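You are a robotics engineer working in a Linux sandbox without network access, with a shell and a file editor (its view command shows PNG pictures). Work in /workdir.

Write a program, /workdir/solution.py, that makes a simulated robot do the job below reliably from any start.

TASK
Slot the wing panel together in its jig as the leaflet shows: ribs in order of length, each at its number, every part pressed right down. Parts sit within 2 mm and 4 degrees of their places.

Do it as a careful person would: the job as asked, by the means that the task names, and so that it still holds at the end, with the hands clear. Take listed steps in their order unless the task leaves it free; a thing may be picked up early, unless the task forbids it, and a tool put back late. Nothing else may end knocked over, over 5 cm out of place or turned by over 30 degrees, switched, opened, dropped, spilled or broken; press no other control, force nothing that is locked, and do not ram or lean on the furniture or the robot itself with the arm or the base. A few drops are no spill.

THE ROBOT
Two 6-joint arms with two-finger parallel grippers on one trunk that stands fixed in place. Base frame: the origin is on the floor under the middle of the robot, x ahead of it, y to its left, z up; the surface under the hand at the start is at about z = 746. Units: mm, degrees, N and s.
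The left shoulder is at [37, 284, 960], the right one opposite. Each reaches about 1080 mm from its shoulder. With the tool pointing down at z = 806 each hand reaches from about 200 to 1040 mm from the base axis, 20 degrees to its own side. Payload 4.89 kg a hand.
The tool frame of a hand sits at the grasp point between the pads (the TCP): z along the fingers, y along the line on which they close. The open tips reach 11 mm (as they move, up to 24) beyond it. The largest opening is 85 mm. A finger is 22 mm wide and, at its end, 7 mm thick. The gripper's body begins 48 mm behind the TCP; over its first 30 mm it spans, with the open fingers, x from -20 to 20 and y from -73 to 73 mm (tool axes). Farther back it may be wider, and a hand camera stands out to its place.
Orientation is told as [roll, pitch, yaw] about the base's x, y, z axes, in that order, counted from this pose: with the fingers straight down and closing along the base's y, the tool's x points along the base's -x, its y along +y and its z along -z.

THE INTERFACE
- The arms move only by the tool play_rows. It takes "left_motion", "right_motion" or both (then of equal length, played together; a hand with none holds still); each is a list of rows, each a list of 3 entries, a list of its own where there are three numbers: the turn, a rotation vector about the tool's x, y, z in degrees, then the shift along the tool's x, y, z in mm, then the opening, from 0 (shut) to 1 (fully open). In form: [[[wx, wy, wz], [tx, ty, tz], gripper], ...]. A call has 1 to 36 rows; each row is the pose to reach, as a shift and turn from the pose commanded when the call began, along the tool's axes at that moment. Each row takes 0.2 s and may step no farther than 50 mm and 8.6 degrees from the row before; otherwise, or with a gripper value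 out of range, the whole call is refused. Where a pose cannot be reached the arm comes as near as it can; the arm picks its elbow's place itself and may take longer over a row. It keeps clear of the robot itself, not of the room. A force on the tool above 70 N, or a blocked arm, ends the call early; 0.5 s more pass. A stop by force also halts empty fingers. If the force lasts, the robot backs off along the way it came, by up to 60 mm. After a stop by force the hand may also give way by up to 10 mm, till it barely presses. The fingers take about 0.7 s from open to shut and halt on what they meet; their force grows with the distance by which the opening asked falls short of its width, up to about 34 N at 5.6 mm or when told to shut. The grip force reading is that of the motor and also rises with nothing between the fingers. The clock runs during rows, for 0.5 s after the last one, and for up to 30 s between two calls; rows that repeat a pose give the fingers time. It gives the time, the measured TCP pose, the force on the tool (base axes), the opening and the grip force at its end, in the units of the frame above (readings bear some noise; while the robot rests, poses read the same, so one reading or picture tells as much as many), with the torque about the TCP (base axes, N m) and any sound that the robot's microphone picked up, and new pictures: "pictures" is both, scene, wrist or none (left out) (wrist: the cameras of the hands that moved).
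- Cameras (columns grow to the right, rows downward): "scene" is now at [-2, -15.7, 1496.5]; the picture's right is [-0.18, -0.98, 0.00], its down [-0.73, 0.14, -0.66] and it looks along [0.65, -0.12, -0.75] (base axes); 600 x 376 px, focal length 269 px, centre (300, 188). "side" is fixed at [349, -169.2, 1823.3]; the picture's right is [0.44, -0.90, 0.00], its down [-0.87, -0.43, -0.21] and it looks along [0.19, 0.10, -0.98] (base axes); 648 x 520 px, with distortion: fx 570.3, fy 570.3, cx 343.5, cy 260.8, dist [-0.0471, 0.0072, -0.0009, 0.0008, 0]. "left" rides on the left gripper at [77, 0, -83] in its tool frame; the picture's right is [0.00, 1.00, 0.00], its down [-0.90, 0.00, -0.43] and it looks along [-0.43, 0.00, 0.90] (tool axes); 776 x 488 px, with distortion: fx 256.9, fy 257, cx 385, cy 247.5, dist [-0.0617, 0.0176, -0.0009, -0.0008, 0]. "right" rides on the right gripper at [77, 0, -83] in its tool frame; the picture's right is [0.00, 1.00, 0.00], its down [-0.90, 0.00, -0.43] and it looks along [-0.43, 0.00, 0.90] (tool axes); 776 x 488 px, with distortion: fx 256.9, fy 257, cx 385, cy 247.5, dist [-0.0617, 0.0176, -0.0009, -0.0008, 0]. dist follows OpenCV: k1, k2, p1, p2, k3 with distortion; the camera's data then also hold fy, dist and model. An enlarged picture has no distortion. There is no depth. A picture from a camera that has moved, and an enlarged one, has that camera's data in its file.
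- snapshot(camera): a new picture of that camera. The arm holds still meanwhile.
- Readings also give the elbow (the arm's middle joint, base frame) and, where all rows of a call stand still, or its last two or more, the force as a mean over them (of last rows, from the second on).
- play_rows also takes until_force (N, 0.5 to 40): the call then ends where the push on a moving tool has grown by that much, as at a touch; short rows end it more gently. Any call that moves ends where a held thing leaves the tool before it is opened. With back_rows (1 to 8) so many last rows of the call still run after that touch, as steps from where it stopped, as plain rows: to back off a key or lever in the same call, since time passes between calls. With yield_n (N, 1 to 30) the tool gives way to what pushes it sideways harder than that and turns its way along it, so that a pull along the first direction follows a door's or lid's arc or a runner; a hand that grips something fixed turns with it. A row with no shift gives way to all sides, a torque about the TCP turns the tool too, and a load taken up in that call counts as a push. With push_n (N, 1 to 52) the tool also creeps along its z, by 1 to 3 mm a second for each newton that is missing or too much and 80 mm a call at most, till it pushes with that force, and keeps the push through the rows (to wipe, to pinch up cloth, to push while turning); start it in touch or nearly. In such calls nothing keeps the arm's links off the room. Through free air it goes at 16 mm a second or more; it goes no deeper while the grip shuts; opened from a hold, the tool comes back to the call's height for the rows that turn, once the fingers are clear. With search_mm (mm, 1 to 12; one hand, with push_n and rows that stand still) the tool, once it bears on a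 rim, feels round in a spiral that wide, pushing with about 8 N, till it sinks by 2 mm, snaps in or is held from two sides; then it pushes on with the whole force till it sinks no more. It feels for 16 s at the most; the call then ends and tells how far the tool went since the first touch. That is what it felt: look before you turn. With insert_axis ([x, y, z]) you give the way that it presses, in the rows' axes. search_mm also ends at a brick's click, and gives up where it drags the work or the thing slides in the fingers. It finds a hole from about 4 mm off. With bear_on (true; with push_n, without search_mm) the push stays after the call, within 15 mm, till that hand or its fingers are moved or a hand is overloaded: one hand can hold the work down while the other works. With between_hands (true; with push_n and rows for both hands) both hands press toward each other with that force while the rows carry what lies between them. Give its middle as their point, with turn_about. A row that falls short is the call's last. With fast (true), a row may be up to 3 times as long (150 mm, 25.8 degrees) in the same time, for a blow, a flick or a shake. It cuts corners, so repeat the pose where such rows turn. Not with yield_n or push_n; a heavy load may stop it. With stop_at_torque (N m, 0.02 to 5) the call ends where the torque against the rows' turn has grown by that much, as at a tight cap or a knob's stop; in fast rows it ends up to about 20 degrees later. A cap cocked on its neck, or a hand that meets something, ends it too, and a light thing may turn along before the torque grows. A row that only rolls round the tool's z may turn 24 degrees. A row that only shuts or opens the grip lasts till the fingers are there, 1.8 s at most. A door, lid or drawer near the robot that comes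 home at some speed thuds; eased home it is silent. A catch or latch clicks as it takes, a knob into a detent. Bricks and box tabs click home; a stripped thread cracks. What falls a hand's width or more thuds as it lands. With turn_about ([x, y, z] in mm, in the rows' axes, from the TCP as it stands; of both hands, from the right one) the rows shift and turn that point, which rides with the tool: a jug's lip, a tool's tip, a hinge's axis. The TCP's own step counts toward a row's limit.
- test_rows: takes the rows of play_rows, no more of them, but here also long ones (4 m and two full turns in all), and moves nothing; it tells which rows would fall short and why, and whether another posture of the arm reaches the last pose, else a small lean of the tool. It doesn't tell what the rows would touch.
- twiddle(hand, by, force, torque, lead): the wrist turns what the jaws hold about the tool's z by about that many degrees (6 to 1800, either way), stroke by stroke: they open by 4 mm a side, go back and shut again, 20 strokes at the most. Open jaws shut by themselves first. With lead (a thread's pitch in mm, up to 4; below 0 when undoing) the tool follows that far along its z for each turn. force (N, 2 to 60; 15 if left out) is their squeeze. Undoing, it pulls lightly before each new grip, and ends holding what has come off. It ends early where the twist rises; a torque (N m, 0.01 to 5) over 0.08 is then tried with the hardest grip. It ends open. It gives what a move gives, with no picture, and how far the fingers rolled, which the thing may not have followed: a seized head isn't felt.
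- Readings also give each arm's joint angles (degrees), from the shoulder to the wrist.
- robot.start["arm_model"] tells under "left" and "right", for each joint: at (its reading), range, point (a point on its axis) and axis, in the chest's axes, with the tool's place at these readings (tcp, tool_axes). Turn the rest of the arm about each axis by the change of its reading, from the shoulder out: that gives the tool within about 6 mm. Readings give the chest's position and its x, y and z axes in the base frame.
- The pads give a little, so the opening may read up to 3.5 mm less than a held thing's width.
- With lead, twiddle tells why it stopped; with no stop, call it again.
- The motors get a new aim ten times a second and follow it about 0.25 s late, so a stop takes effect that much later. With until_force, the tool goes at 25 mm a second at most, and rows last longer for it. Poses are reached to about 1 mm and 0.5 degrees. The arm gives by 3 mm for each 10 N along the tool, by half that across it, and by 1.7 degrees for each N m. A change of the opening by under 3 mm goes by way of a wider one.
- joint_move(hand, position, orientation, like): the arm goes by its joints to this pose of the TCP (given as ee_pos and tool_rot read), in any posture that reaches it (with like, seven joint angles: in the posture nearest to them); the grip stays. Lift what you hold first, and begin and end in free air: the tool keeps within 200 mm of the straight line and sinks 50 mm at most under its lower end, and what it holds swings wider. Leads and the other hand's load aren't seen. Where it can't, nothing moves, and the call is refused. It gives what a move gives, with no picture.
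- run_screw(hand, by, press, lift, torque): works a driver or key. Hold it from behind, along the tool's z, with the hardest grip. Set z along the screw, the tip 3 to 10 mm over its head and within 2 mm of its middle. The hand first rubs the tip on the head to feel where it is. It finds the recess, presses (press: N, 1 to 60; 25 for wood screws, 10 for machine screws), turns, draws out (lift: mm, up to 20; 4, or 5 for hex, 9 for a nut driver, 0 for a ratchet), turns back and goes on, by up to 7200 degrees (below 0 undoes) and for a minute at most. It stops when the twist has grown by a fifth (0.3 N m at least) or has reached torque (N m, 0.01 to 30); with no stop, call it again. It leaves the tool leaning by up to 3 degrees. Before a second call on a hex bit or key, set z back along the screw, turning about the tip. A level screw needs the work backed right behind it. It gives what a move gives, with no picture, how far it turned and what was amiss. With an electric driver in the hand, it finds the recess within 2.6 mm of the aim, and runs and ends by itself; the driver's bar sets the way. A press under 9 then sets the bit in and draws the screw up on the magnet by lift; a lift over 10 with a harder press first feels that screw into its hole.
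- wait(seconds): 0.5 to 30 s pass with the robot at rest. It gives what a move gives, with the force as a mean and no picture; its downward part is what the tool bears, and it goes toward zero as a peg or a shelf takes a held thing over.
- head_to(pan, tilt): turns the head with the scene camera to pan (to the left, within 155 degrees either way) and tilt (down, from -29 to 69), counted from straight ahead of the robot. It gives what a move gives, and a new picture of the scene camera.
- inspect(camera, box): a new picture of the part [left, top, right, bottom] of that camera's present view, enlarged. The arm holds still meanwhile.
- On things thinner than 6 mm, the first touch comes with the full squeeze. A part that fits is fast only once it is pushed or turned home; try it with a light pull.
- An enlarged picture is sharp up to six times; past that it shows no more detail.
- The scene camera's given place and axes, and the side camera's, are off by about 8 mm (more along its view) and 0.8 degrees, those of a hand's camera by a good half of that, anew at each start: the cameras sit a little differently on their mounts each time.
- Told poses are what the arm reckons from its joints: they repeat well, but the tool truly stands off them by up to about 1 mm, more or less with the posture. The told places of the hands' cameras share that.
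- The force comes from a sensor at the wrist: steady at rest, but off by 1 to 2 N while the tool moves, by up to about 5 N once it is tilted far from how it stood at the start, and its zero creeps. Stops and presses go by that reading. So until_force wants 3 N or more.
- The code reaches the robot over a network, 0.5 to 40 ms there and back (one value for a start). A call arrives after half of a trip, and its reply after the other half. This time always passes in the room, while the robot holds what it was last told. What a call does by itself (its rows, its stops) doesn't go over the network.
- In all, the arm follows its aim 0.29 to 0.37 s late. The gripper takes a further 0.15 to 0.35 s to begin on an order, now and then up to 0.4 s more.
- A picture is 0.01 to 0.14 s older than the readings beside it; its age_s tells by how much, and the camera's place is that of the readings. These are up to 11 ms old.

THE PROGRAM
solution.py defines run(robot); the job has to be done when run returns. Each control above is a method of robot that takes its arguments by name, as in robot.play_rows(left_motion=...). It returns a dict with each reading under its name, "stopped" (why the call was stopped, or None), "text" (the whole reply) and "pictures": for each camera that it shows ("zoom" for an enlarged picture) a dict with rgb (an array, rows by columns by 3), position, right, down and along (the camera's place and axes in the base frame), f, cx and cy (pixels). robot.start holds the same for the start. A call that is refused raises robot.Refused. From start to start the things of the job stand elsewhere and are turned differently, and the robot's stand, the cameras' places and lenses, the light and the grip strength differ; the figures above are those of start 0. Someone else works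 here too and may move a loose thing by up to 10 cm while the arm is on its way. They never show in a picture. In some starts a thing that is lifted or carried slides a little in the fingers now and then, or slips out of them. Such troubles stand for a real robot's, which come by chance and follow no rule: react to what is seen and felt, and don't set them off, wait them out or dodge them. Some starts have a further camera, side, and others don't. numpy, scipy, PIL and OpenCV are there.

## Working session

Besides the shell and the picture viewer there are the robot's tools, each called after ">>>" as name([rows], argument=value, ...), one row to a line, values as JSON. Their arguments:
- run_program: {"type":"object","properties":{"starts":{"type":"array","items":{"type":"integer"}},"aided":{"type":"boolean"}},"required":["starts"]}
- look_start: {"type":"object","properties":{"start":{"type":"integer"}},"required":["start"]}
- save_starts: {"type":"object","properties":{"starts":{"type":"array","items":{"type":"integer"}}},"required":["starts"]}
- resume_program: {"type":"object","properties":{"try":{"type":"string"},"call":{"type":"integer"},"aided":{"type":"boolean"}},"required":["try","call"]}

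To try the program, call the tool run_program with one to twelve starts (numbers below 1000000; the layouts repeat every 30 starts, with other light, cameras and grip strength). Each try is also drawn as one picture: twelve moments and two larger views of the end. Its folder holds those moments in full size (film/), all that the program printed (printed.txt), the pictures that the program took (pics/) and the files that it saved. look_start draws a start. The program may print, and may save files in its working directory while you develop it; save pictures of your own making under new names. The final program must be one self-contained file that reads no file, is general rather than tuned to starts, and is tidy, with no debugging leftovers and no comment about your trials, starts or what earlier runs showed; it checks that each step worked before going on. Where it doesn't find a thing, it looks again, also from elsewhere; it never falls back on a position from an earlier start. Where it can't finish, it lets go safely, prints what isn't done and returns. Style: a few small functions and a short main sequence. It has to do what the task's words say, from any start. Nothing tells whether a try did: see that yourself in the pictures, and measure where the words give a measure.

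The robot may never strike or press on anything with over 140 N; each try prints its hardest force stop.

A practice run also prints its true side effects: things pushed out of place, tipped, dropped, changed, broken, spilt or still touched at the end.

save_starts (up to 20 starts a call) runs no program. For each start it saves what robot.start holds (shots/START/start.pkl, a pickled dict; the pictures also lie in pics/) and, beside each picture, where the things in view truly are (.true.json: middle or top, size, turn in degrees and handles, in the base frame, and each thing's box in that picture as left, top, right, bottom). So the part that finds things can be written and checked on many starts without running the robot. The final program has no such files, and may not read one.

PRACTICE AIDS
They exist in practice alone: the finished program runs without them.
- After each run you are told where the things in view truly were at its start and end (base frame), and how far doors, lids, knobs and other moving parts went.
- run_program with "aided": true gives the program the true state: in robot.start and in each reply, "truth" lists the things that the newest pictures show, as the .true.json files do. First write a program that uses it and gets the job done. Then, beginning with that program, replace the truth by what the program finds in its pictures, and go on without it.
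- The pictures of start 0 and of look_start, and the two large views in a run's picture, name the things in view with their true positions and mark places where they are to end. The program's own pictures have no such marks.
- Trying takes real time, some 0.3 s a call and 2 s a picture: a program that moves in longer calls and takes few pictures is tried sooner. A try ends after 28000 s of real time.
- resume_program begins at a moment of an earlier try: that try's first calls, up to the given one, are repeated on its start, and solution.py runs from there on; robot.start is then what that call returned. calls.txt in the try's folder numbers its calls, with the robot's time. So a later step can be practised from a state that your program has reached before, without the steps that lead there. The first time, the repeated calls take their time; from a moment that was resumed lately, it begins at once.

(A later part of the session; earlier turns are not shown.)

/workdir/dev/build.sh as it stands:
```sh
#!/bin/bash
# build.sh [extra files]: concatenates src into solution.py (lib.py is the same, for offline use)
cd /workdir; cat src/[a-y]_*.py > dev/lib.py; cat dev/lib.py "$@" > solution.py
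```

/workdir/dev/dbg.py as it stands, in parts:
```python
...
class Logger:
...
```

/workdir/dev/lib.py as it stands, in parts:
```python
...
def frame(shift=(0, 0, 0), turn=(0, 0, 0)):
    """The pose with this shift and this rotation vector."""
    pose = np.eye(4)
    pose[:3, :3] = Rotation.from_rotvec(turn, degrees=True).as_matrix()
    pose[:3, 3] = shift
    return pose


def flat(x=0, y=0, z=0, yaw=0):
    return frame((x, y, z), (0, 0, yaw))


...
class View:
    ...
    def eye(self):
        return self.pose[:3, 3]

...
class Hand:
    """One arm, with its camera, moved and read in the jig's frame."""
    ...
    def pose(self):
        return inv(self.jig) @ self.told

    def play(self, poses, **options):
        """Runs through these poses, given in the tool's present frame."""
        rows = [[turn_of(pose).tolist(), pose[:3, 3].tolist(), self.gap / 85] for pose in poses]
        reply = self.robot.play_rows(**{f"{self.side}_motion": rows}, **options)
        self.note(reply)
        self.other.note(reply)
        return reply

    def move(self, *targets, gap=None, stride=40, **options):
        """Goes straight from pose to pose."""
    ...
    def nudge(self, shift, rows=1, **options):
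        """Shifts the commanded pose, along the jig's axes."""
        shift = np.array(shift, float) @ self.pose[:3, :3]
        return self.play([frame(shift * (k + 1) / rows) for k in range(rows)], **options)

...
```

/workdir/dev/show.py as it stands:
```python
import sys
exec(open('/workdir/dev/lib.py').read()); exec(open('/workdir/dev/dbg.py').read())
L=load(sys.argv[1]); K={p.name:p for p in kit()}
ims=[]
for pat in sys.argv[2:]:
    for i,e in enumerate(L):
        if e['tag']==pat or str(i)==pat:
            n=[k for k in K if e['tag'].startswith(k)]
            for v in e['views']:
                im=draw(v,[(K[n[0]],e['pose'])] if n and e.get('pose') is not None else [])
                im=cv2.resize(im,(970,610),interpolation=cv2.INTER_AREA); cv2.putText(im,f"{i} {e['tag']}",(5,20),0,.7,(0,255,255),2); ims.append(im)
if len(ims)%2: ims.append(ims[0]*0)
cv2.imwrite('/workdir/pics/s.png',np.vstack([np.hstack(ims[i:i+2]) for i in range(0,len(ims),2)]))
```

```bash
cd /workdir; cat > dev/x1.py <<'E'
def run(robot):
    robot = Logger(robot)
    L, R = Hand(robot, 'left', flat(540.08, -80.04, 751.84, .048)), Hand(robot, 'right', flat(538.65, -80.64, 751.71, .16))
    L.other, R.other = R, L
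    h = L; h.gap = 0
    home = h.pose
    z0 = home[2, 3] - 22
    def st(tag): print('   ', tag, (h.pose[:3, 3] - home[:3, 3] + [0, 0, 22]), h.force - f0, robot.last['t'])
    for method in ('osc', 'search', 'until'):
        for dx, dy in ((0, 0), (-2.5, 0.8), (1.2, -.8)):
            print(method, dx, dy)
            h.move(flat(dx, dy) @ home, stride=12); f0 = h.force.copy()
            h.nudge([0, 0, -24], 8, until_force=4); st('down')
            if method == 'osc':
                for amp in (1.2, 2.2, 3.2):
                    if h.pose[2, 3] - z0 < 1.5: break
                    h.play([frame((a, 0, 0)) for a in amp * np.sin(np.arange(1, 17) * np.pi / 8)], push_n=6); st('osc %.1f' % amp)
            elif method == 'search':
                if h.pose[2, 3] - z0 > 1.5:
                    r = h.play([np.eye(4)] * 2, push_n=10, search_mm=4); st('search')
            else:
                for d in (3, -6):
                    if h.pose[2, 3] - z0 < 1.5: break
                    h.nudge([d, 0, 0], abs(d) * 3, push_n=5, until_force=6); st('until')
                    if robot.last['stopped']:
                        h.nudge([-(h.force - f0)[0] * -.15, 0, 0], 4, push_n=6); st('recentre')
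            h.nudge([0, 0, 22 - (h.pose[2, 3] - z0)], 3); st('up')
E
dev/build.sh dev/dbg.py dev/x1.py
```

```text
(no output)
```

>>> resume_program(try="010_start15", call=185, aided=true)

```text
start 15: the program ran to its end; ended at 430 s after 49 calls; force stops 0; side effects: wg rib5 is still touched; picture: runs/011_start15/film.png
truly, at the start (base frame, mm): wing rib middle [609.0, 363.0, 766.0], turned -90.0 degrees; wing rib middle [591.0, 336.0, 764.0], turned -90.0 degrees; wing rib middle [622.0, 309.0, 767.0], turned -90.0 degrees; wing rib middle [600.0, 282.0, 765.0], turned -90.0 degrees; wing rib middle [586.0, 255.0, 763.0], turned -90.0 degrees; wing rib middle [613.0, 228.0, 766.0], turned -90.0 degrees; wing rib middle [595.0, 201.0, 764.0], turned -90.0 degrees; wing rib middle [618.0, 174.0, 767.0], turned -90.0 degrees; wing rib middle [604.0, 147.0, 765.0], turned -90.0 degrees; main spar middle [660.0, -312.0, 761.0], turned 0.0 degrees; rear spar middle [572.0, -101.0, 758.0], turned -135.0 degrees; top spar middle [660.0, -374.0, 762.0], turned 0.0 degrees; leading edge strip middle [729.0, -507.0, 746.0], turned -176.0 degrees; trailing edge strip middle [660.0, -446.0, 756.0], turned 0.0 degrees; leaflet middle [896.0, -61.0, 873.0], turned -89.0 degrees; yellow video plug middle [679.0, 445.0, 746.0], turned -90.0 degrees
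truly, at the end (base frame, mm): wing rib middle [612.0, -43.0, 765.0], turned -90.0 degrees; wing rib middle [591.0, 336.0, 764.0], turned -90.0 degrees; wing rib middle [626.0, 71.0, 767.0], turned -90.0 degrees; wing rib middle [600.0, 282.0, 765.0], turned -90.0 degrees; wing rib middle [586.0, 255.0, 763.0], turned -90.0 degrees; wing rib middle [617.0, -4.0, 766.0], turned -90.0 degrees; wing rib middle [595.0, 201.0, 764.0], turned -90.0 degrees; wing rib middle [621.0, 34.0, 767.0], turned -90.0 degrees; wing rib middle [605.0, -81.0, 786.0], turned -90.0 degrees; main spar middle [564.0, -81.0, 761.0], turned 90.0 degrees; rear spar middle [610.0, -81.0, 758.0], turned 90.0 degrees; top spar middle [660.0, -374.0, 762.0], turned 0.0 degrees; leading edge strip middle [535.0, -80.0, 758.0], turned -90.0 degrees; trailing edge strip middle [684.0, -80.0, 756.0], turned -103.0 degrees; leaflet middle [896.0, -61.0, 873.0], turned -89.0 degrees; trim film roll middle [965.0, -440.0, 762.0], turned -78.0 degrees
w 8 (left hand): the force on the tool changed by as much as was asked; the commanded pose now lies on the row's line, as far along as th []
    down [ 1.7 -1.   8.4] [0.3 1.4 3.3] 387.4
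   [29 t=395.1] stopped in row 2 (left hand): it sank and bears again, or is held from two sides; the commanded pose is now the measured one ['the left tool went since the first touch: [0.9, 1.9, 0.1]']
    search [2.7 1.1 8. ] [ 0.5 -1.4  1. ] 395.1
    up [ 2.6  0.9 22.1] [0.  0.  0.3] 396.3
until 0 0
   [32 t=399.3] stopped in row 7 (left hand): the force on the tool changed by as much as was asked; the commanded pose now lies on the row's line, as far along as th []
    down [ 0.3 -0.   7.8] [-0.  -0.2  1.4] 399.3
   [33 t=400.6] stopped in row 4 (left hand): the force on the tool changed by as much as was asked; the commanded pose now lies on the row's line, as far along as th []
    until [0.3 0.1 7.8] [-0.5  0.5  1.5] 400.6
    recentre [ 0.2 -0.2  7.5] [-2.2  1.6  7.2] 402.0
   [35 t=405.1] stopped in row 13 (left hand): the force on the tool changed by as much as was asked; the commanded pose now lies on the row's line, as far along as t []
    until [-1.8  0.1  5.6] [ 1.1 -0.   1.2] 405.1
    recentre [-1.  -0.2  4.7] [ 0.6 -0.   7.1] 406.6
    up [-1.7  0.1 18.9] [ 1.1  1.3 -0.2] 407.9
until -2.5 0.8
   [39 t=410.8] stopped in row 7 (left hand): the force on the tool changed by as much as was asked; the commanded pose now lies on the row's line, as far along as th []
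    down [-1.8  0.6 10. ] [ 0.5 -1.  -0.2] 410.8
   [40 t=412.1] stopped in row 4 (left hand): the force on the tool changed by as much as was asked; the commanded pose now lies on the row's line, as far along as th []
    until [-0.7  0.4  7.6] [ 1.5 -0.7  1.9] 412.1
    recentre [-0.4  0.2  7.2] [0.7 0.1 7.1] 413.6
    until [-5.3  0.4  7.5] [4.  0.2 7.5] 417.8
    up [-6.8   0.61 19.5 ] [ 0.4 -0.9 -0.1] 419.1
until 1.2 -0.8
   [45 t=422.0] stopped in row 7 (left hand): the force on the tool changed by as much as was asked; the commanded pose now lies on the row's line, as far along as th []
    down [ 2.  -1.2 10.3] [ 0.8  0.3 -0.3] 422.0
   [46 t=423.2] stopped in row 4 (left hand): the force on the tool changed by as much as was asked; the commanded pose now lies on the row's line, as far along as th []
    until [ 2.4 -1.   7.9] [ 0.8 -0.6  2. ] 423.2
    recentre [ 2.6 -1.1  7.7] [-0.4  0.8  7.9] 424.7
    until [-1.9 -0.8  5.4] [5.8 0.6 2.8] 429.0
    up [-3.7 -1.2 20.6] [0.5 0.4 0.4] 430.3
```

```bash
cd /workdir; cut -c1-200 runs/011_start15/printed.txt | sed 's/the force on the tool changed.*//' | head -48
```

```text
osc 0 0
   [2 t=316.4] stopped in row 7 (left hand): 
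    down [ 0.3 -0.4  8.7] [ 0.4 -0.   1.4] 316.4
    osc 1.2 [ 0.5 -0.3  8.5] [-1.3  0.1  5.6] 320.2
    osc 2.2 [ 0.5 -0.3  8.5] [-1.   0.2  4.9] 324.1
    osc 3.2 [-0.  -0.1 -0.2] [-1.  -0.1  3.8] 328.0
    up [-0.1  0.  21.1] [ 0.8 -0.6  0.3] 329.2
osc -2.5 0.8
   [8 t=332.2] stopped in row 7 (left hand): 
    down [-1.6  0.4  8.5] [-1.  -0.8  2.1] 332.2
    osc 1.2 [-1.6  0.4  8.3] [-0.  -0.5  6.4] 336.1
    osc 2.2 [-1.2  0.4  8.2] [-0.6  0.9  6.1] 339.9
    osc 3.2 [-1.6  0.7  3. ] [ 1.2 -1.1 -2. ] 343.8
    up [-2.4  1.  22.4] [-1.7  0.6 -0.8] 345.1
osc 1.2 -0.8
   [14 t=348.0] stopped in row 7 (left hand): 
    down [ 1.8 -0.8  8.6] [0.2 0.3 1.2] 348.0
    osc 1.2 [ 1.8 -0.9  8.3] [0.  1.1 6.6] 351.9
    osc 2.2 [ 1.9 -0.9  8.4] [0.  1.4 5. ] 355.8
    osc 3.2 [ 2.9 -0.8  8.3] [2.6 0.4 5. ] 359.6
    up [ 1.6 -0.6 18.9] [ 0.3  0.1 -0.2] 360.9
search 0 0
   [20 t=363.9] stopped in row 7 (left hand): 
    down [-0.  -0.8  8.4] [-1.   1.1  2.4] 363.9
   [21 t=370.9] stopped in row 2 (left hand): it sank and bears again, or is held from two sides; the commanded pose is now the measured one ['the left tool went since the first touch: [-1.3, -0.1, -8
    search [-1.5 -0.7 -0.7] [-0.6 -0.2  2.1] 370.9
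    up [-0.9 -0.4 22. ] [0.6 0.3 0.7] 372.2
search -2.5 0.8
   [24 t=375.2] stopped in row 7 (left hand): 
    down [-1.8  0.1  8.7] [0.6 0.3 0.5] 375.2
   [25 t=383.0] stopped in row 2 (left hand): it sank and bears again, or is held from two sides; the commanded pose is now the measured one ['the left tool went since the first touch: [1.2, 0.7, -8.3
    search [-1.   0.8 -0.6] [-0.1 -1.   2.1] 383.0
    up [-1.   0.8 21.4] [0.6 0.4 0.4] 384.2
search 1.2 -0.8
   [28 t=387.4] stopped in row 8 (left hand): 
    down [ 1.7 -1.   8.4] [0.3 1.4 3.3] 387.4
   [29 t=395.1] stopped in row 2 (left hand): it sank and bears again, or is held from two sides; the commanded pose is now the measured one ['the left tool went since the first touch: [0.9, 1.9, 0.1]
    search [2.7 1.1 8. ] [ 0.5 -1.4  1. ] 395.1
    up [ 2.6  0.9 22.1] [0.  0.  0.3] 396.3
until 0 0
   [32 t=399.3] stopped in row 7 (left hand): 
    down [ 0.3 -0.   7.8] [-0.  -0.2  1.4] 399.3
   [33 t=400.6] stopped in row 4 (left hand): 
    until [0.3 0.1 7.8] [-0.5  0.5  1.5] 400.6
    recentre [ 0.2 -0.2  7.5] [-2.2  1.6  7.2] 402.0
   [35 t=405.1] stopped in row 13 (left hand): 
    until [-1.8  0.1  5.6] [ 1.1 -0.   1.2] 405.1
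    recentre [-1.  -0.2  4.7] [ 0.6 -0.   7.1] 406.6
```

```bash
cd /workdir; cat > dev/x1.py <<'E'
def run(robot):
    robot = Logger(robot)
    L, R = Hand(robot, 'left', flat(540.08, -80.04, 751.84, .048)), Hand(robot, 'right', flat(538.65, -80.64, 751.71, .16))
    L.other, R.other = R, L
    h = L; h.gap = 0
    home = h.pose
    z0 = home[2, 3] - 22
    def st(tag): print('   ', tag, (h.pose[:3, 3] - home[:3, 3] + [0, 0, 22]), h.force - f0, robot.last['t'])
    for dx, sg, pre in ((0.5, -1, 1.5), (-3, 1, 1.5), (0.5, -1, 3)):
        print(dx, sg, pre)
        h.move(flat(dx, 0) @ home, stride=12); f0 = h.force.copy()
        h.nudge([0, 0, -24], 8, until_force=4); st('down')
        h.nudge([0, 0, -pre], 1); st('pre')
        for i in range(16):
            h.nudge([sg * .3, 0, 0], 1); st('%.1f' % (sg * .3 * (i + 1)))
        for i in range(8):
            h.nudge([-sg * .3, 0, -.3], 1); st('back')
        h.nudge([0, 0, 22 - (h.pose[2, 3] - z0)], 3); st('up')
E
dev/build.sh dev/dbg.py dev/x1.py
```

```text
(no output)
```

>>> resume_program(try="010_start15", call=185, aided=true)

```text
start 15: the program ran to its end; ended at 391 s after 84 calls; force stops 0; side effects: wg rib5 is still touched; picture: runs/012_start15/film.png
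truly, at the start (base frame, mm): wing rib middle [609.0, 363.0, 766.0], turned -90.0 degrees; wing rib middle [591.0, 336.0, 764.0], turned -90.0 degrees; wing rib middle [622.0, 309.0, 767.0], turned -90.0 degrees; wing rib middle [600.0, 282.0, 765.0], turned -90.0 degrees; wing rib middle [586.0, 255.0, 763.0], turned -90.0 degrees; wing rib middle [613.0, 228.0, 766.0], turned -90.0 degrees; wing rib middle [595.0, 201.0, 764.0], turned -90.0 degrees; wing rib middle [618.0, 174.0, 767.0], turned -90.0 degrees; wing rib middle [604.0, 147.0, 765.0], turned -90.0 degrees; main spar middle [660.0, -312.0, 761.0], turned 0.0 degrees; rear spar middle [572.0, -101.0, 758.0], turned -135.0 degrees; top spar middle [660.0, -374.0, 762.0], turned 0.0 degrees; leading edge strip middle [729.0, -507.0, 746.0], turned -176.0 degrees; trailing edge strip middle [660.0, -446.0, 756.0], turned 0.0 degrees; leaflet middle [896.0, -61.0, 873.0], turned -89.0 degrees; yellow video plug middle [679.0, 445.0, 746.0], turned -90.0 degrees
truly, at the end (base frame, mm): wing rib middle [612.0, -42.0, 765.0], turned -90.0 degrees; wing rib middle [591.0, 336.0, 764.0], turned -90.0 degrees; wing rib middle [626.0, 72.0, 767.0], turned -90.0 degrees; wing rib middle [600.0, 282.0, 765.0], turned -90.0 degrees; wing rib middle [586.0, 255.0, 763.0], turned -90.0 degrees; wing rib middle [617.0, -4.0, 766.0], turned -90.0 degrees; wing rib middle [595.0, 201.0, 764.0], turned -90.0 degrees; wing rib middle [621.0, 34.0, 767.0], turned -90.0 degrees; wing rib middle [607.0, -80.0, 784.0], turned -90.0 degrees; main spar middle [564.0, -80.0, 761.0], turned 90.0 degrees; rear spar middle [610.0, -80.0, 758.0], turned 90.0 degrees; top spar middle [660.0, -374.0, 762.0], turned 0.0 degrees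; leading edge strip middle [535.0, -80.0, 758.0], turned -90.0 degrees; trailing edge strip middle [684.0, -80.0, 756.0], turned -103.0 degrees; leaflet middle [896.0, -61.0, 873.0], turned -89.0 degrees; trim film roll middle [965.0, -440.0, 762.0], turned -78.0 degrees
1.4 0.3 1. ] 345.7
    1.2 [-1.6  0.   9.6] [1.2 0.5 0.3] 346.6
    1.5 [-1.6 -0.1  9.7] [1.2 0.2 0.4] 347.5
    1.8 [-1.6 -0.1  9.7] [1.  0.2 0.8] 348.3
    2.1 [-0.6 -0.2  9.8] [0.9 0.2 0.5] 349.2
    2.4 [-0.6 -0.2  9.8] [1.  0.4 0.8] 350.1
    2.7 [-0.6 -0.2  9.8] [0.6 0.4 0.2] 350.9
    3.0 [-0.6 -0.2  9.8] [0.8 0.4 0.4] 351.8
    3.3 [ 0.2 -0.6 10. ] [0.2 0.7 0.4] 352.7
    3.6 [ 0.2 -0.6 10. ] [0.2 0.3 0.2] 353.5
    3.9 [ 0.2 -0.6 10. ] [0.2 0.4 0.6] 354.4
    4.2 [ 0.6  0.4 10. ] [-1.9 -0.2 -0.1] 355.3
    4.5 [ 0.7  0.5 10. ] [-1.7  0.2  0.3] 356.1
    4.8 [ 0.8  0.5 10.1] [-1.6  0.4  0.6] 357.0
    back [0.8 0.5 9.5] [-3.4  1.   1.4] 357.9
    back [0.5 0.6 9. ] [-1.   0.1  1.7] 358.8
    back [0.5 0.6 8.8] [-0.5 -0.3  1.6] 359.6
    back [0.5 0.6 8.8] [-0.3  0.3  1.4] 360.5
    back [0.3 0.4 7.9] [ 0.5 -0.1  0.9] 361.4
    back [0.3 0.4 7.8] [ 0.6 -0.2  0.6] 362.2
    back [-0.6  0.7  7.9] [1.2 0.3 0.5] 363.1
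    back [-0.7 -0.2  7. ] [0.9 0.2 0.8] 364.0
    up [-0.9 -0.2 21.5] [2.3 0.1 0.5] 365.2
0.5 -1 3
   [58 t=368.3] stopped in row 7 (left hand): the force on the tool changed by as much as was asked; the commanded pose now lies on the row's line, as far along as th []
    down [0.3 0.3 8.3] [-0.5  0.1  0.9] 368.3
    pre [0.3 0.2 8.1] [-2.1  1.2  6.5] 369.2
    -0.3 [0.2 0.1 8.1] [-1.8  0.6  6.2] 370.1
    -0.6 [0.2 0.1 8.1] [-1.8  0.5  6. ] 370.9
    -0.9 [0.2 0.1 8.1] [-2.1  0.5  6.3] 371.8
    -1.2 [-0.1  0.   7.9] [ 1.  -0.3  6.3] 372.7
    -1.5 [-0.2  0.   7.9] [ 0.4 -0.   5.8] 373.5
    -1.8 [-0.4 -0.1  7.9] [ 0.2 -0.3  5.8] 374.4
    -2.1 [-0.5 -0.2  7.8] [-0.2  0.1  5.7] 375.3
    -2.4 [-0.8 -0.2  7.8] [ 0.4 -0.5  6.4] 376.1
    -2.7 [-0.9 -0.2  7.7] [ 0.3 -0.2  6.1] 377.0
    -3.0 [-1.  -0.1  5.9] [0.8 0.4 3.3] 377.9
    -3.3 [-1.4  0.   6. ] [ 1.4 -0.   2.9] 378.8
    -3.6 [-1.4  0.   5.9] [1.8 0.2 2.5] 379.6
    -3.9 [-1.8  0.1  6.1] [ 3.8 -0.8  1.9] 380.5
    -4.2 [-1.8  0.2  6.1] [ 3.4 -0.6  1.8] 381.4
    -4.5 [-1.9  0.2  6.1] [ 3.5 -0.7  2.1] 382.2
    -4.8 [-1.9  0.3  6.1] [ 3.7 -0.3  2.2] 383.1
    back [-1.9  0.3  6.1] [ 3.2 -0.4  1.9] 384.0
    back [-1.9  0.3  6. ] [ 3.3 -0.3  2.4] 384.9
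    back [-1.7  0.3  5.9] [ 1.1 -0.2  3.9] 385.7
    back [-1.7  0.3  5.9] [ 1.2 -0.3  4.2] 386.6
    back [-1.7  0.4  5.9] [ 1.1 -0.1  4.2] 387.5
    back [-1.7  0.4  5.8] [ 0.7 -0.1  4.4] 388.3
    back [-1.   0.2  5.5] [-0.2  0.6  6.4] 389.2
    back [-0.9  0.1  5.5] [0.1 0.2 6.7] 390.1
    up [-1.9  0.3 19.1] [-0.1 -0.1 -0.6] 391.3
```

```bash
cd /workdir; cut -c1-200 runs/012_start15/printed.txt | grep -v stopped | head -62
```

```text
0.5 -1 1.5
    down [ 0.8 -0.5  8.8] [0.1 0.5 0.9] 316.4
    pre [ 1.2 -0.   8.3] [0.  1.1 4.6] 317.2
    -0.3 [ 1.1 -0.1  8.3] [-0.2  0.4  4.8] 318.1
    -0.6 [0.4 0.1 8.5] [ 0.1 -0.1  3.2] 319.0
    -0.9 [0.2 0.1 8.5] [0.4 0.2 3.1] 319.8
    -1.2 [0.2 0.1 8.5] [0.1 0.1 2.9] 320.7
    -1.5 [-0.5  0.2  8.4] [ 1.5 -0.3  3. ] 321.6
    -1.8 [-0.6  0.2  8.3] [1.3 0.4 3.3] 322.4
    -2.1 [-0.7  0.2  8.3] [1.  0.3 3.3] 323.3
    -2.4 [-1.7  0.4  7.5] [ 1.3 -0.1  0.8] 324.2
    -2.7 [-1.7  0.3  7.5] [ 0.9 -0.3  0. ] 325.1
    -3.0 [-1.7  0.3  7.5] [ 1.1 -0.3 -0.5] 325.9
    -3.3 [-1.8  0.3  7.6] [ 3.3 -0.4 -0.2] 326.8
    -3.6 [-1.9  0.4  7.6] [ 3.2 -0.4 -0.1] 327.7
    -3.9 [-1.9  0.4  7.7] [ 2.9 -0.4  0. ] 328.5
    -4.2 [-2.   0.3  7.6] [5.6 0.8 1.5] 329.4
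    -4.5 [-2.1  0.2  7.6] [6.3  0.69 1.3 ] 330.3
    -4.8 [-2.1  0.1  7.6] [5.9 0.4 1.9] 331.1
    back [-2.1  0.   7.6] [ 5.7 -0.4  2. ] 332.0
    back [-2.1  0.   7.6] [ 5.9 -0.6  1.9] 332.9
    back [-1.9  0.   7.4] [ 4.1 -1.5  1.7] 333.8
    back [-1.9  0.   7.3] [ 3.5 -1.3  1.7] 334.6
    back [-1.9  0.3  6.4] [ 3.8 -1.   2.2] 335.5
    back [-1.9  0.3  6.3] [ 3.9 -0.7  2.1] 336.4
    back [-1.7  0.2  6.2] [ 1.6 -0.   3.5] 337.2
    back [-1.6  0.   5.1] [ 1.9 -0.1  1.3] 338.1
    up [-1.5  0.  21.5] [-0.3 -0.3 -0.1] 339.4
-3 1 1.5
    down [-2.6  0.2 10.4] [0.1 0.6 0.1] 342.2
    pre [-2.4  0.1  9.9] [ 1.8 -0.   1.1] 343.1
    0.3 [-2.5  0.1  9.9] [1.5 0.6 0.9] 344.0
    0.6 [-2.5  0.1  9.9] [1.7 0.2 1.3] 344.9
    0.9 [-2.6  0.2  9.7] [1.4 0.3 1. ] 345.7
    1.2 [-1.6  0.   9.6] [1.2 0.5 0.3] 346.6
    1.5 [-1.6 -0.1  9.7] [1.2 0.2 0.4] 347.5
    1.8 [-1.6 -0.1  9.7] [1.  0.2 0.8] 348.3
    2.1 [-0.6 -0.2  9.8] [0.9 0.2 0.5] 349.2
    2.4 [-0.6 -0.2  9.8] [1.  0.4 0.8] 350.1
    2.7 [-0.6 -0.2  9.8] [0.6 0.4 0.2] 350.9
    3.0 [-0.6 -0.2  9.8] [0.8 0.4 0.4] 351.8
    3.3 [ 0.2 -0.6 10. ] [0.2 0.7 0.4] 352.7
    3.6 [ 0.2 -0.6 10. ] [0.2 0.3 0.2] 353.5
    3.9 [ 0.2 -0.6 10. ] [0.2 0.4 0.6] 354.4
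    4.2 [ 0.6  0.4 10. ] [-1.9 -0.2 -0.1] 355.3
    4.5 [ 0.7  0.5 10. ] [-1.7  0.2  0.3] 356.1
    4.8 [ 0.8  0.5 10.1] [-1.6  0.4  0.6] 357.0
    back [0.8 0.5 9.5] [-3.4  1.   1.4] 357.9
    back [0.5 0.6 9. ] [-1.   0.1  1.7] 358.8
    back [0.5 0.6 8.8] [-0.5 -0.3  1.6] 359.6
    back [0.5 0.6 8.8] [-0.3  0.3  1.4] 360.5
    back [0.3 0.4 7.9] [ 0.5 -0.1  0.9] 361.4
    back [0.3 0.4 7.8] [ 0.6 -0.2  0.6] 362.2
    back [-0.6  0.7  7.9] [1.2 0.3 0.5] 363.1
    back [-0.7 -0.2  7. ] [0.9 0.2 0.8] 364.0
    up [-0.9 -0.2 21.5] [2.3 0.1 0.5] 365.2
0.5 -1 3
    down [0.3 0.3 8.3] [-0.5  0.1  0.9] 368.3
    pre [0.3 0.2 8.1] [-2.1  1.2  6.5] 369.2
    -0.3 [0.2 0.1 8.1] [-1.8  0.6  6.2] 370.1
    -0.6 [0.2 0.1 8.1] [-1.8  0.5  6. ] 370.9
    -0.9 [0.2 0.1 8.1] [-2.1  0.5  6.3] 371.8
```

```bash
cd /workdir
sed -i 's/if r.get(.stopped.) or snd: print/if (r.get("stopped") and "as was asked" not in r["stopped"]) or snd: print/' dev/dbg.py
cat > dev/x1.py <<'E'
def run(robot):
    robot = Logger(robot)
    L, R = Hand(robot, 'left', flat(540.08, -80.04, 751.84, .048)), Hand(robot, 'right', flat(538.65, -80.64, 751.71, .16))
    L.other, R.other = R, L
    h = L; h.gap = 0
    home = h.pose
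    z0 = home[2, 3] - 22
    z = lambda: h.pose[2, 3] - z0
    tri = np.interp(np.arange(1, 37), [0, 9, 27, 36], [0, 1, -1, 0])
    for dx, dy in ((0.5, 0), (-2.5, 0.5), (-.2, -.5), (-1.9, -.4), (.9, .3)):
        for method in ('p4', 'p8', 'pos', 'p3y', 'search'):
            h.move(flat(dx, dy) @ home, stride=12); f0 = h.force.copy()
            h.nudge([0, 0, -24], 8, until_force=4)
            out = ['%.1f' % (h.pose[0, 3] - home[0, 3]), '%.1f' % z()]
            for i in range(3):
                if z() < 2.5: break
                if method == 'pos':
                    h.nudge([0, 0, -3], 1)
                    h.play([frame((3 * a, 0, 0)) for a in tri])
                    h.nudge([0, 0, -12], 6, until_force=3)
                elif method == 'search': h.play([np.eye(4)] * 2, push_n=10, search_mm=2.5)
                elif method == 'p3y': h.play([frame((3 * a, .5 * (-1) ** k, 0)) for k, a in enumerate(tri)], push_n=4)
                else: h.play([frame((3 * a, 0, 0)) for a in tri], push_n=int(method[1]))
                out.append('%.1f' % z())
            print(method, dx, dy, out, 'x %.1f' % (h.pose[0, 3] - home[0, 3]), h.force - f0)
            h.nudge([0, 0, 22 - z()], 3)
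E
dev/build.sh dev/dbg.py dev/x1.py
```

```text
(no output)
```

>>> resume_program(try="010_start15", call=185, aided=false)

```text
start 15: the program ran to its end; ended at 755 s after 132 calls; force stops 0; side effects: wg rib5 is still touched; picture: runs/013_start15/film.png
truly, at the start (base frame, mm): wing rib middle [609.0, 363.0, 766.0], turned -90.0 degrees; wing rib middle [591.0, 336.0, 764.0], turned -90.0 degrees; wing rib middle [622.0, 309.0, 767.0], turned -90.0 degrees; wing rib middle [600.0, 282.0, 765.0], turned -90.0 degrees; wing rib middle [586.0, 255.0, 763.0], turned -90.0 degrees; wing rib middle [613.0, 228.0, 766.0], turned -90.0 degrees; wing rib middle [595.0, 201.0, 764.0], turned -90.0 degrees; wing rib middle [618.0, 174.0, 767.0], turned -90.0 degrees; wing rib middle [604.0, 147.0, 765.0], turned -90.0 degrees; main spar middle [660.0, -312.0, 761.0], turned 0.0 degrees; rear spar middle [572.0, -101.0, 758.0], turned -135.0 degrees; top spar middle [660.0, -374.0, 762.0], turned 0.0 degrees; leading edge strip middle [729.0, -507.0, 746.0], turned -176.0 degrees; trailing edge strip middle [660.0, -446.0, 756.0], turned 0.0 degrees; leaflet middle [896.0, -61.0, 873.0], turned -89.0 degrees; yellow video plug middle [679.0, 445.0, 746.0], turned -90.0 degrees
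truly, at the end (base frame, mm): wing rib middle [612.0, -42.0, 765.0], turned -90.0 degrees; wing rib middle [591.0, 336.0, 764.0], turned -90.0 degrees; wing rib middle [626.0, 72.0, 767.0], turned -90.0 degrees; wing rib middle [600.0, 282.0, 765.0], turned -90.0 degrees; wing rib middle [586.0, 255.0, 763.0], turned -90.0 degrees; wing rib middle [617.0, -4.0, 766.0], turned -90.0 degrees; wing rib middle [595.0, 201.0, 764.0], turned -90.0 degrees; wing rib middle [621.0, 34.0, 767.0], turned -90.0 degrees; wing rib middle [608.0, -80.0, 789.0], turned -90.0 degrees; main spar middle [564.0, -80.0, 761.0], turned 90.0 degrees; rear spar middle [610.0, -80.0, 758.0], turned 90.0 degrees; top spar middle [660.0, -374.0, 762.0], turned 0.0 degrees; leading edge strip middle [534.0, -80.0, 757.0], turned -90.0 degrees; trailing edge strip middle [684.0, -80.0, 756.0], turned -103.0 degrees; leaflet middle [896.0, -61.0, 873.0], turned -89.0 degrees; trim film roll middle [965.0, -440.0, 762.0], turned -78.0 degrees
 since the first touch: [-1.2, -0.3, -8.7]']
search 0.5 0 ['0.1', '8.5', '-0.6'] x -1.0 [-1.2 -0.2  1.6]
p4 -2.5 0.5 ['-2.8', '8.5', '7.5', '7.1', '6.9'] x -1.1 [ 1.4 -0.2  5. ]
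p8 -2.5 0.5 ['-1.9', '7.3', '6.7', '-0.8'] x -1.2 [1.  1.2 8.4]
pos -2.5 0.5 ['-1.7', '7.9', '-0.7'] x -1.4 [-0.3  0.3  1.2]
p3y -2.5 0.5 ['-1.5', '7.3', '-0.7'] x -1.2 [ 1.5 -1.1  4.2]
   [52 t=489.9] None ['the left tool went since the first touch: [-2.2, 0.1, -0.6]']
   [53 t=497.2] stopped in row 2 (left hand): it sank and bears again, or is held from two sides; the commanded pose is now the measured one ['the left tool went since the first touch: [-1.6, -1.6, 0.3]']
   [54 t=505.5] stopped in row 2 (left hand): it sank and bears again, or is held from two sides; the commanded pose is now the measured one ['the left tool went since the first touch: [0.7, 1.6, 0.0]']
search -2.5 0.5 ['-3.2', '8.7', '6.8', '7.0', '6.9'] x -5.2 [-0.  -0.5  0.9]
p4 -0.2 -0.5 ['-0.4', '-0.5'] x -0.4 [-1.5  0.1  2. ]
p8 -0.2 -0.5 ['-0.0', '-0.7'] x -0.0 [-0.7  0.9  2.3]
pos -0.2 -0.5 ['-0.2', '-1.2'] x -0.2 [-1.   0.7  1.7]
p3y -0.2 -0.5 ['0.6', '7.6', '-1.2'] x 0.1 [-1.2  0.4  4.3]
   [71 t=542.6] stopped in row 2 (left hand): it sank and bears again, or is held from two sides; the commanded pose is now the measured one ['the left tool went since the first touch: [-0.9, 0.2, -8.6]']
search -0.2 -0.5 ['0.1', '7.7', '-1.1'] x -0.8 [0.1 0.5 2.2]
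p4 -1.9 -0.4 ['-1.1', '7.7', '4.3', '-1.3'] x -0.3 [ 2.9 -0.2  5.3]
p8 -1.9 -0.4 ['-1.2', '7.6', '6.0', '5.6', '5.4'] x -0.1 [ 2.6  0.9 11. ]
pos -1.9 -0.4 ['-1.3', '7.0', '3.9', '-1.0'] x -1.2 [ 0.5 -0.8 -0.4]
p3y -1.9 -0.4 ['-1.6', '7.1', '-1.5'] x -0.6 [0.5 2.2 6.6]
   [99 t=642.8] stopped in row 2 (left hand): it sank and bears again, or is held from two sides; the commanded pose is now the measured one ['the left tool went since the first touch: [0.5, 0.3, -8.6]']
search -1.9 -0.4 ['-1.4', '7.3', '-1.7'] x -0.4 [ 0.4 -0.   1.4]
p4 0.9 0.3 ['2.1', '7.2', '7.0', '7.0', '6.9'] x 0.8 [-3.8  1.7  5. ]
p8 0.9 0.3 ['2.1', '7.3', '6.8', '6.9', '6.8'] x 2.7 [ 1.8  0.8 10.3]
pos 0.9 0.3 ['1.6', '7.2', '6.8', '6.4', '-0.5'] x 0.2 [-2.7  0.5  1. ]
p3y 0.9 0.3 ['0.4', '6.8', '-1.8'] x 0.1 [-4.1  1.5  6.1]
   [131 t=753.4] stopped in row 2 (left hand): it sank and bears again, or is held from two sides; the commanded pose is now the measured one ['the left tool went since the first touch: [-1.0, 0.7, -8.4]']
search 0.9 0.3 ['0.2', '7.1', '-2.0'] x -1.0 [-0.8  0.1  2.2]
```

```bash
cd /workdir; head -5 runs/013_start15/printed.txt | cut -c1-150
cat > dev/x1.py <<'E'
def run(robot):
    robot = Logger(robot)
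    L, R = Hand(robot, 'left', flat(540.08, -80.04, 751.84, .048)), Hand(robot, 'right', flat(538.65, -80.64, 751.71, .16))
    L.other, R.other = R, L
    h = L; h.gap = 0
    home = h.pose
    z0 = home[2, 3] - 22
    z = lambda: h.pose[2, 3] - z0
    tri = lambda n: np.interp(np.arange(1, n + 1), [0, n / 4, 3 * n / 4, n], [0, 1, -1, 0])
    res = {}
    for dx, dy in ((0.5, 0), (-2.5, 0.5), (.2, -.5), (-2.2, -.4), (.9, .3), (-3, -.8), (.6, 1)):
        for method in ((3, .5, 36, 4), (2.5, .8, 24, 4), (2.5, .5, 16, 4), (3, 1., 36, 3)):
            h.move(flat(dx, dy) @ home, stride=12); f0 = h.force.copy()
            h.nudge([0, 0, -24], 8, until_force=4)
            out = ['%.1f' % (h.pose[0, 3] - home[0, 3]), '%.1f' % z()]
            ax, ay, n, p = method
            for i in range(3):
                if z() < 2.5: break
                h.play([frame((ax * a, ay * (-1) ** k * (k < n - 1), 0)) for k, a in enumerate(tri(n))], push_n=p)
                out.append('%.1f' % z())
            res.setdefault(method, []).append(' '.join(out))
            h.nudge([0, 0, 22 - z()], 3)
    for m, r in res.items(): print(m, ' | '.join(r))
E
dev/build.sh dev/dbg.py dev/x1.py
```

```text
p4 0.5 0 ['0.8', '8.8', '-0.5'] x 0.1 [-3.5  1.1  4.2]
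p8 0.5 0 ['-0.1', '6.3', '-0.4'] x 0.1 [-2.3  0.3  7.9]
pos 0.5 0 ['1.3', '8.6', '8.4', '8.4', '8.3'] x 1.3 [ 0.1 -0.9  1.6]
p3y 0.5 0 ['0.4', '8.3', '-0.5'] x 0.1 [-3.8  2.   3.8]
   [27 t=393.3] stopped in row 2 (left hand): it sank and bears again, or is held from two sides; the commanded pose is now the measured one ['the lef
```

>>> resume_program(try="010_start15", call=185, aided=false)

```text
start 15: the program ran to its end; ended at 760 s after 139 calls; force stops 0; side effects: wg rib5 is still touched; picture: runs/014_start15/film.png
truly, at the start (base frame, mm): wing rib middle [609.0, 363.0, 766.0], turned -90.0 degrees; wing rib middle [591.0, 336.0, 764.0], turned -90.0 degrees; wing rib middle [622.0, 309.0, 767.0], turned -90.0 degrees; wing rib middle [600.0, 282.0, 765.0], turned -90.0 degrees; wing rib middle [586.0, 255.0, 763.0], turned -90.0 degrees; wing rib middle [613.0, 228.0, 766.0], turned -90.0 degrees; wing rib middle [595.0, 201.0, 764.0], turned -90.0 degrees; wing rib middle [618.0, 174.0, 767.0], turned -90.0 degrees; wing rib middle [604.0, 147.0, 765.0], turned -90.0 degrees; main spar middle [660.0, -312.0, 761.0], turned 0.0 degrees; rear spar middle [572.0, -101.0, 758.0], turned -135.0 degrees; top spar middle [660.0, -374.0, 762.0], turned 0.0 degrees; leading edge strip middle [729.0, -507.0, 746.0], turned -176.0 degrees; trailing edge strip middle [660.0, -446.0, 756.0], turned 0.0 degrees; leaflet middle [896.0, -61.0, 873.0], turned -89.0 degrees; yellow video plug middle [679.0, 445.0, 746.0], turned -90.0 degrees
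truly, at the end (base frame, mm): wing rib middle [612.0, -42.0, 765.0], turned -90.0 degrees; wing rib middle [591.0, 336.0, 764.0], turned -90.0 degrees; wing rib middle [626.0, 72.0, 767.0], turned -90.0 degrees; wing rib middle [600.0, 282.0, 765.0], turned -90.0 degrees; wing rib middle [586.0, 255.0, 763.0], turned -90.0 degrees; wing rib middle [617.0, -4.0, 766.0], turned -90.0 degrees; wing rib middle [595.0, 201.0, 764.0], turned -90.0 degrees; wing rib middle [622.0, 34.0, 767.0], turned -90.0 degrees; wing rib middle [609.0, -79.0, 787.0], turned -90.0 degrees; main spar middle [564.0, -80.0, 761.0], turned 90.0 degrees; rear spar middle [610.0, -80.0, 758.0], turned 90.0 degrees; top spar middle [660.0, -374.0, 762.0], turned 0.0 degrees; leading edge strip middle [535.0, -80.0, 758.0], turned -90.0 degrees; trailing edge strip middle [687.0, -80.0, 759.0], turned -104.0 degrees; leaflet middle [896.0, -61.0, 873.0], turned -89.0 degrees; trim film roll middle [965.0, -440.0, 762.0], turned -78.0 degrees
(3, 0.5, 36, 4) 0.8 8.8 -0.5 | -2.4 10.8 1.1 | 0.7 11.6 8.1 -0.1 | -2.0 8.4 5.2 -0.4 | 1.4 11.3 8.2 8.2 8.2 | -2.8 10.0 7.5 7.5 7.5 | 1.3 7.2 -0.9
(2.5, 0.8, 24, 4) -0.1 8.8 8.5 -0.5 | -2.4 11.2 -0.4 | 0.1 8.3 -0.7 | -1.7 8.6 -0.1 | 1.4 8.1 8.0 8.0 7.9 | -2.2 7.5 7.4 7.4 7.4 | 0.6 5.4 5.2 5.2 4.9
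(2.5, 0.5, 16, 4) 0.7 8.6 8.6 8.7 8.6 | -1.5 1.1 | 0.4 8.1 8.3 8.4 8.3 | -1.7 8.7 8.2 8.3 8.2 | 1.1 8.0 7.8 7.7 7.6 | -1.9 7.7 7.4 7.4 7.4 | 0.8 8.0 7.7 7.7 7.5
(3, 1.0, 36, 3) 0.7 8.5 -0.2 | -2.3 8.1 1.7 | 0.3 8.4 -0.7 | -1.4 8.4 3.2 -0.3 | 1.8 7.5 0.1 | -2.1 7.8 7.8 7.7 7.7 | 1.0 9.5 -0.8
```

```bash
cd /workdir
cat > dev/x1.py <<'E'
def run(robot):
    L, R = Hand(robot, 'left', flat(540.08, -80.04, 751.84, .048)), Hand(robot, 'right', flat(538.65, -80.64, 751.71, .16))
    L.other, R.other = R, L
    h = L; h.gap = 0
    home = h.pose
    z0 = home[2, 3] - 22
    z = lambda: h.pose[2, 3] - z0
    res = {}
    rng = np.random.default_rng(1)
    for k in range(12):
        for method in ('s2', 'step'):
            dx, dy = -.6 + rng.choice([-1, 1]) * rng.uniform(.4, 1.1), rng.uniform(-.7, .7)
            h.move(flat(dx, dy) @ home, stride=12); f0 = h.force.copy()
            r = h.nudge([0, 0, -24], 8, until_force=4); t0 = r['t']
            out = ['%.1f' % (h.pose[0, 3] - home[0, 3]), '%.1f' % z()]
            if method == 's2':
                for i in range(2):
                    if z() < 2.5: break
                    r = h.play([np.eye(4)] * 2, push_n=8, search_mm=2)
                    out.append('%.1f' % z())
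            else:
                n = 0
                for d in [-.5] * 5 + [.5] * 10 + [-.5] * 5:
                    if z() < 2.5: break
                    r = h.nudge([d, 0, 0], 2, push_n=4); n += 1
                out += ['n%d' % n, '%.1f' % z()]
            res.setdefault(method, []).append(' '.join(out) + ' (x%.1f %ds)' % (h.pose[0, 3] - home[0, 3], r['t'] - t0))
            h.nudge([0, 0, 22 - z()], 3)
    for m, r in res.items(): print(m, ' | '.join(r))
E
dev/build.sh dev/dbg.py dev/x1.py
```

```text
(no output)
```

>>> resume_program(try="010_start15", call=185, aided=false)

```text
start 15: the program ran to its end; ended at 606 s after 209 calls; force stops 0; side effects: wg rib5 is still touched; picture: runs/015_start15/film.png
truly, at the start (base frame, mm): wing rib middle [609.0, 363.0, 766.0], turned -90.0 degrees; wing rib middle [591.0, 336.0, 764.0], turned -90.0 degrees; wing rib middle [622.0, 309.0, 767.0], turned -90.0 degrees; wing rib middle [600.0, 282.0, 765.0], turned -90.0 degrees; wing rib middle [586.0, 255.0, 763.0], turned -90.0 degrees; wing rib middle [613.0, 228.0, 766.0], turned -90.0 degrees; wing rib middle [595.0, 201.0, 764.0], turned -90.0 degrees; wing rib middle [618.0, 174.0, 767.0], turned -90.0 degrees; wing rib middle [604.0, 147.0, 765.0], turned -90.0 degrees; main spar middle [660.0, -312.0, 761.0], turned 0.0 degrees; rear spar middle [572.0, -101.0, 758.0], turned -135.0 degrees; top spar middle [660.0, -374.0, 762.0], turned 0.0 degrees; leading edge strip middle [729.0, -507.0, 746.0], turned -176.0 degrees; trailing edge strip middle [660.0, -446.0, 756.0], turned 0.0 degrees; leaflet middle [896.0, -61.0, 873.0], turned -89.0 degrees; yellow video plug middle [679.0, 445.0, 746.0], turned -90.0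 degrees
truly, at the end (base frame, mm): wing rib middle [612.0, -42.0, 766.0], turned -90.0 degrees; wing rib middle [591.0, 336.0, 764.0], turned -90.0 degrees; wing rib middle [626.0, 72.0, 767.0], turned -90.0 degrees; wing rib middle [600.0, 282.0, 765.0], turned -90.0 degrees; wing rib middle [586.0, 255.0, 763.0], turned -90.0 degrees; wing rib middle [617.0, -4.0, 766.0], turned -90.0 degrees; wing rib middle [595.0, 201.0, 764.0], turned -90.0 degrees; wing rib middle [622.0, 34.0, 767.0], turned -90.0 degrees; wing rib middle [608.0, -80.0, 788.0], turned -89.0 degrees; main spar middle [564.0, -80.0, 761.0], turned 90.0 degrees; rear spar middle [610.0, -80.0, 758.0], turned 90.0 degrees; top spar middle [660.0, -374.0, 762.0], turned 0.0 degrees; leading edge strip middle [535.0, -80.0, 758.0], turned -90.0 degrees; trailing edge strip middle [684.0, -80.0, 756.0], turned -103.0 degrees; leaflet middle [896.0, -61.0, 873.0], turned -89.0 degrees; trim film roll middle [965.0, -440.0, 762.0], turned -78.0 degrees
s2 -1.1 8.7 -0.4 (x-0.2 4s) | 0.7 8.4 -0.4 (x-1.2 8s) | 0.1 8.4 -0.4 (x-0.7 6s) | -1.0 14.2 -0.8 (x-0.4 4s) | -1.1 8.3 -0.6 (x-0.7 4s) | -0.8 -0.4 (x-0.8 0s) | -0.6 -0.6 (x-0.6 0s) | 0.1 8.3 -1.0 (x-1.4 7s) | -1.1 7.7 -0.8 (x-0.4 5s) | -0.3 7.2 -1.1 (x-0.1 8s) | -0.6 7.8 -1.1 (x-0.8 2s) | -1.3 -1.1 (x-1.3 0s)
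step 0.7 8.7 n9 -0.3 (x-0.3 9s) | -0.8 8.2 n20 5.5 (x-0.7 21s) | -0.1 8.3 n10 -0.3 (x-0.3 10s) | -0.6 -0.8 n0 -0.8 (x-0.6 0s) | 0.4 8.1 n9 -0.1 (x-0.1 9s) | -0.5 8.2 n11 0.1 (x0.0 11s) | 0.1 8.1 n11 -0.4 (x-0.1 11s) | -0.2 7.9 n11 -0.6 (x-0.2 11s) | 0.4 7.9 n6 1.6 (x-1.2 6s) | -0.1 7.8 n9 1.5 (x-0.5 9s) | 1.0 7.9 n20 7.7 (x1.7 21s) | -0.5 7.2 n12 0.0 (x-0.7 12s)
```

```bash
cd /workdir
cd dev; python show.py ../runs/010_start15 "main spar held" "rib 5 held" "top spar held"
```

```text
(no output)
```

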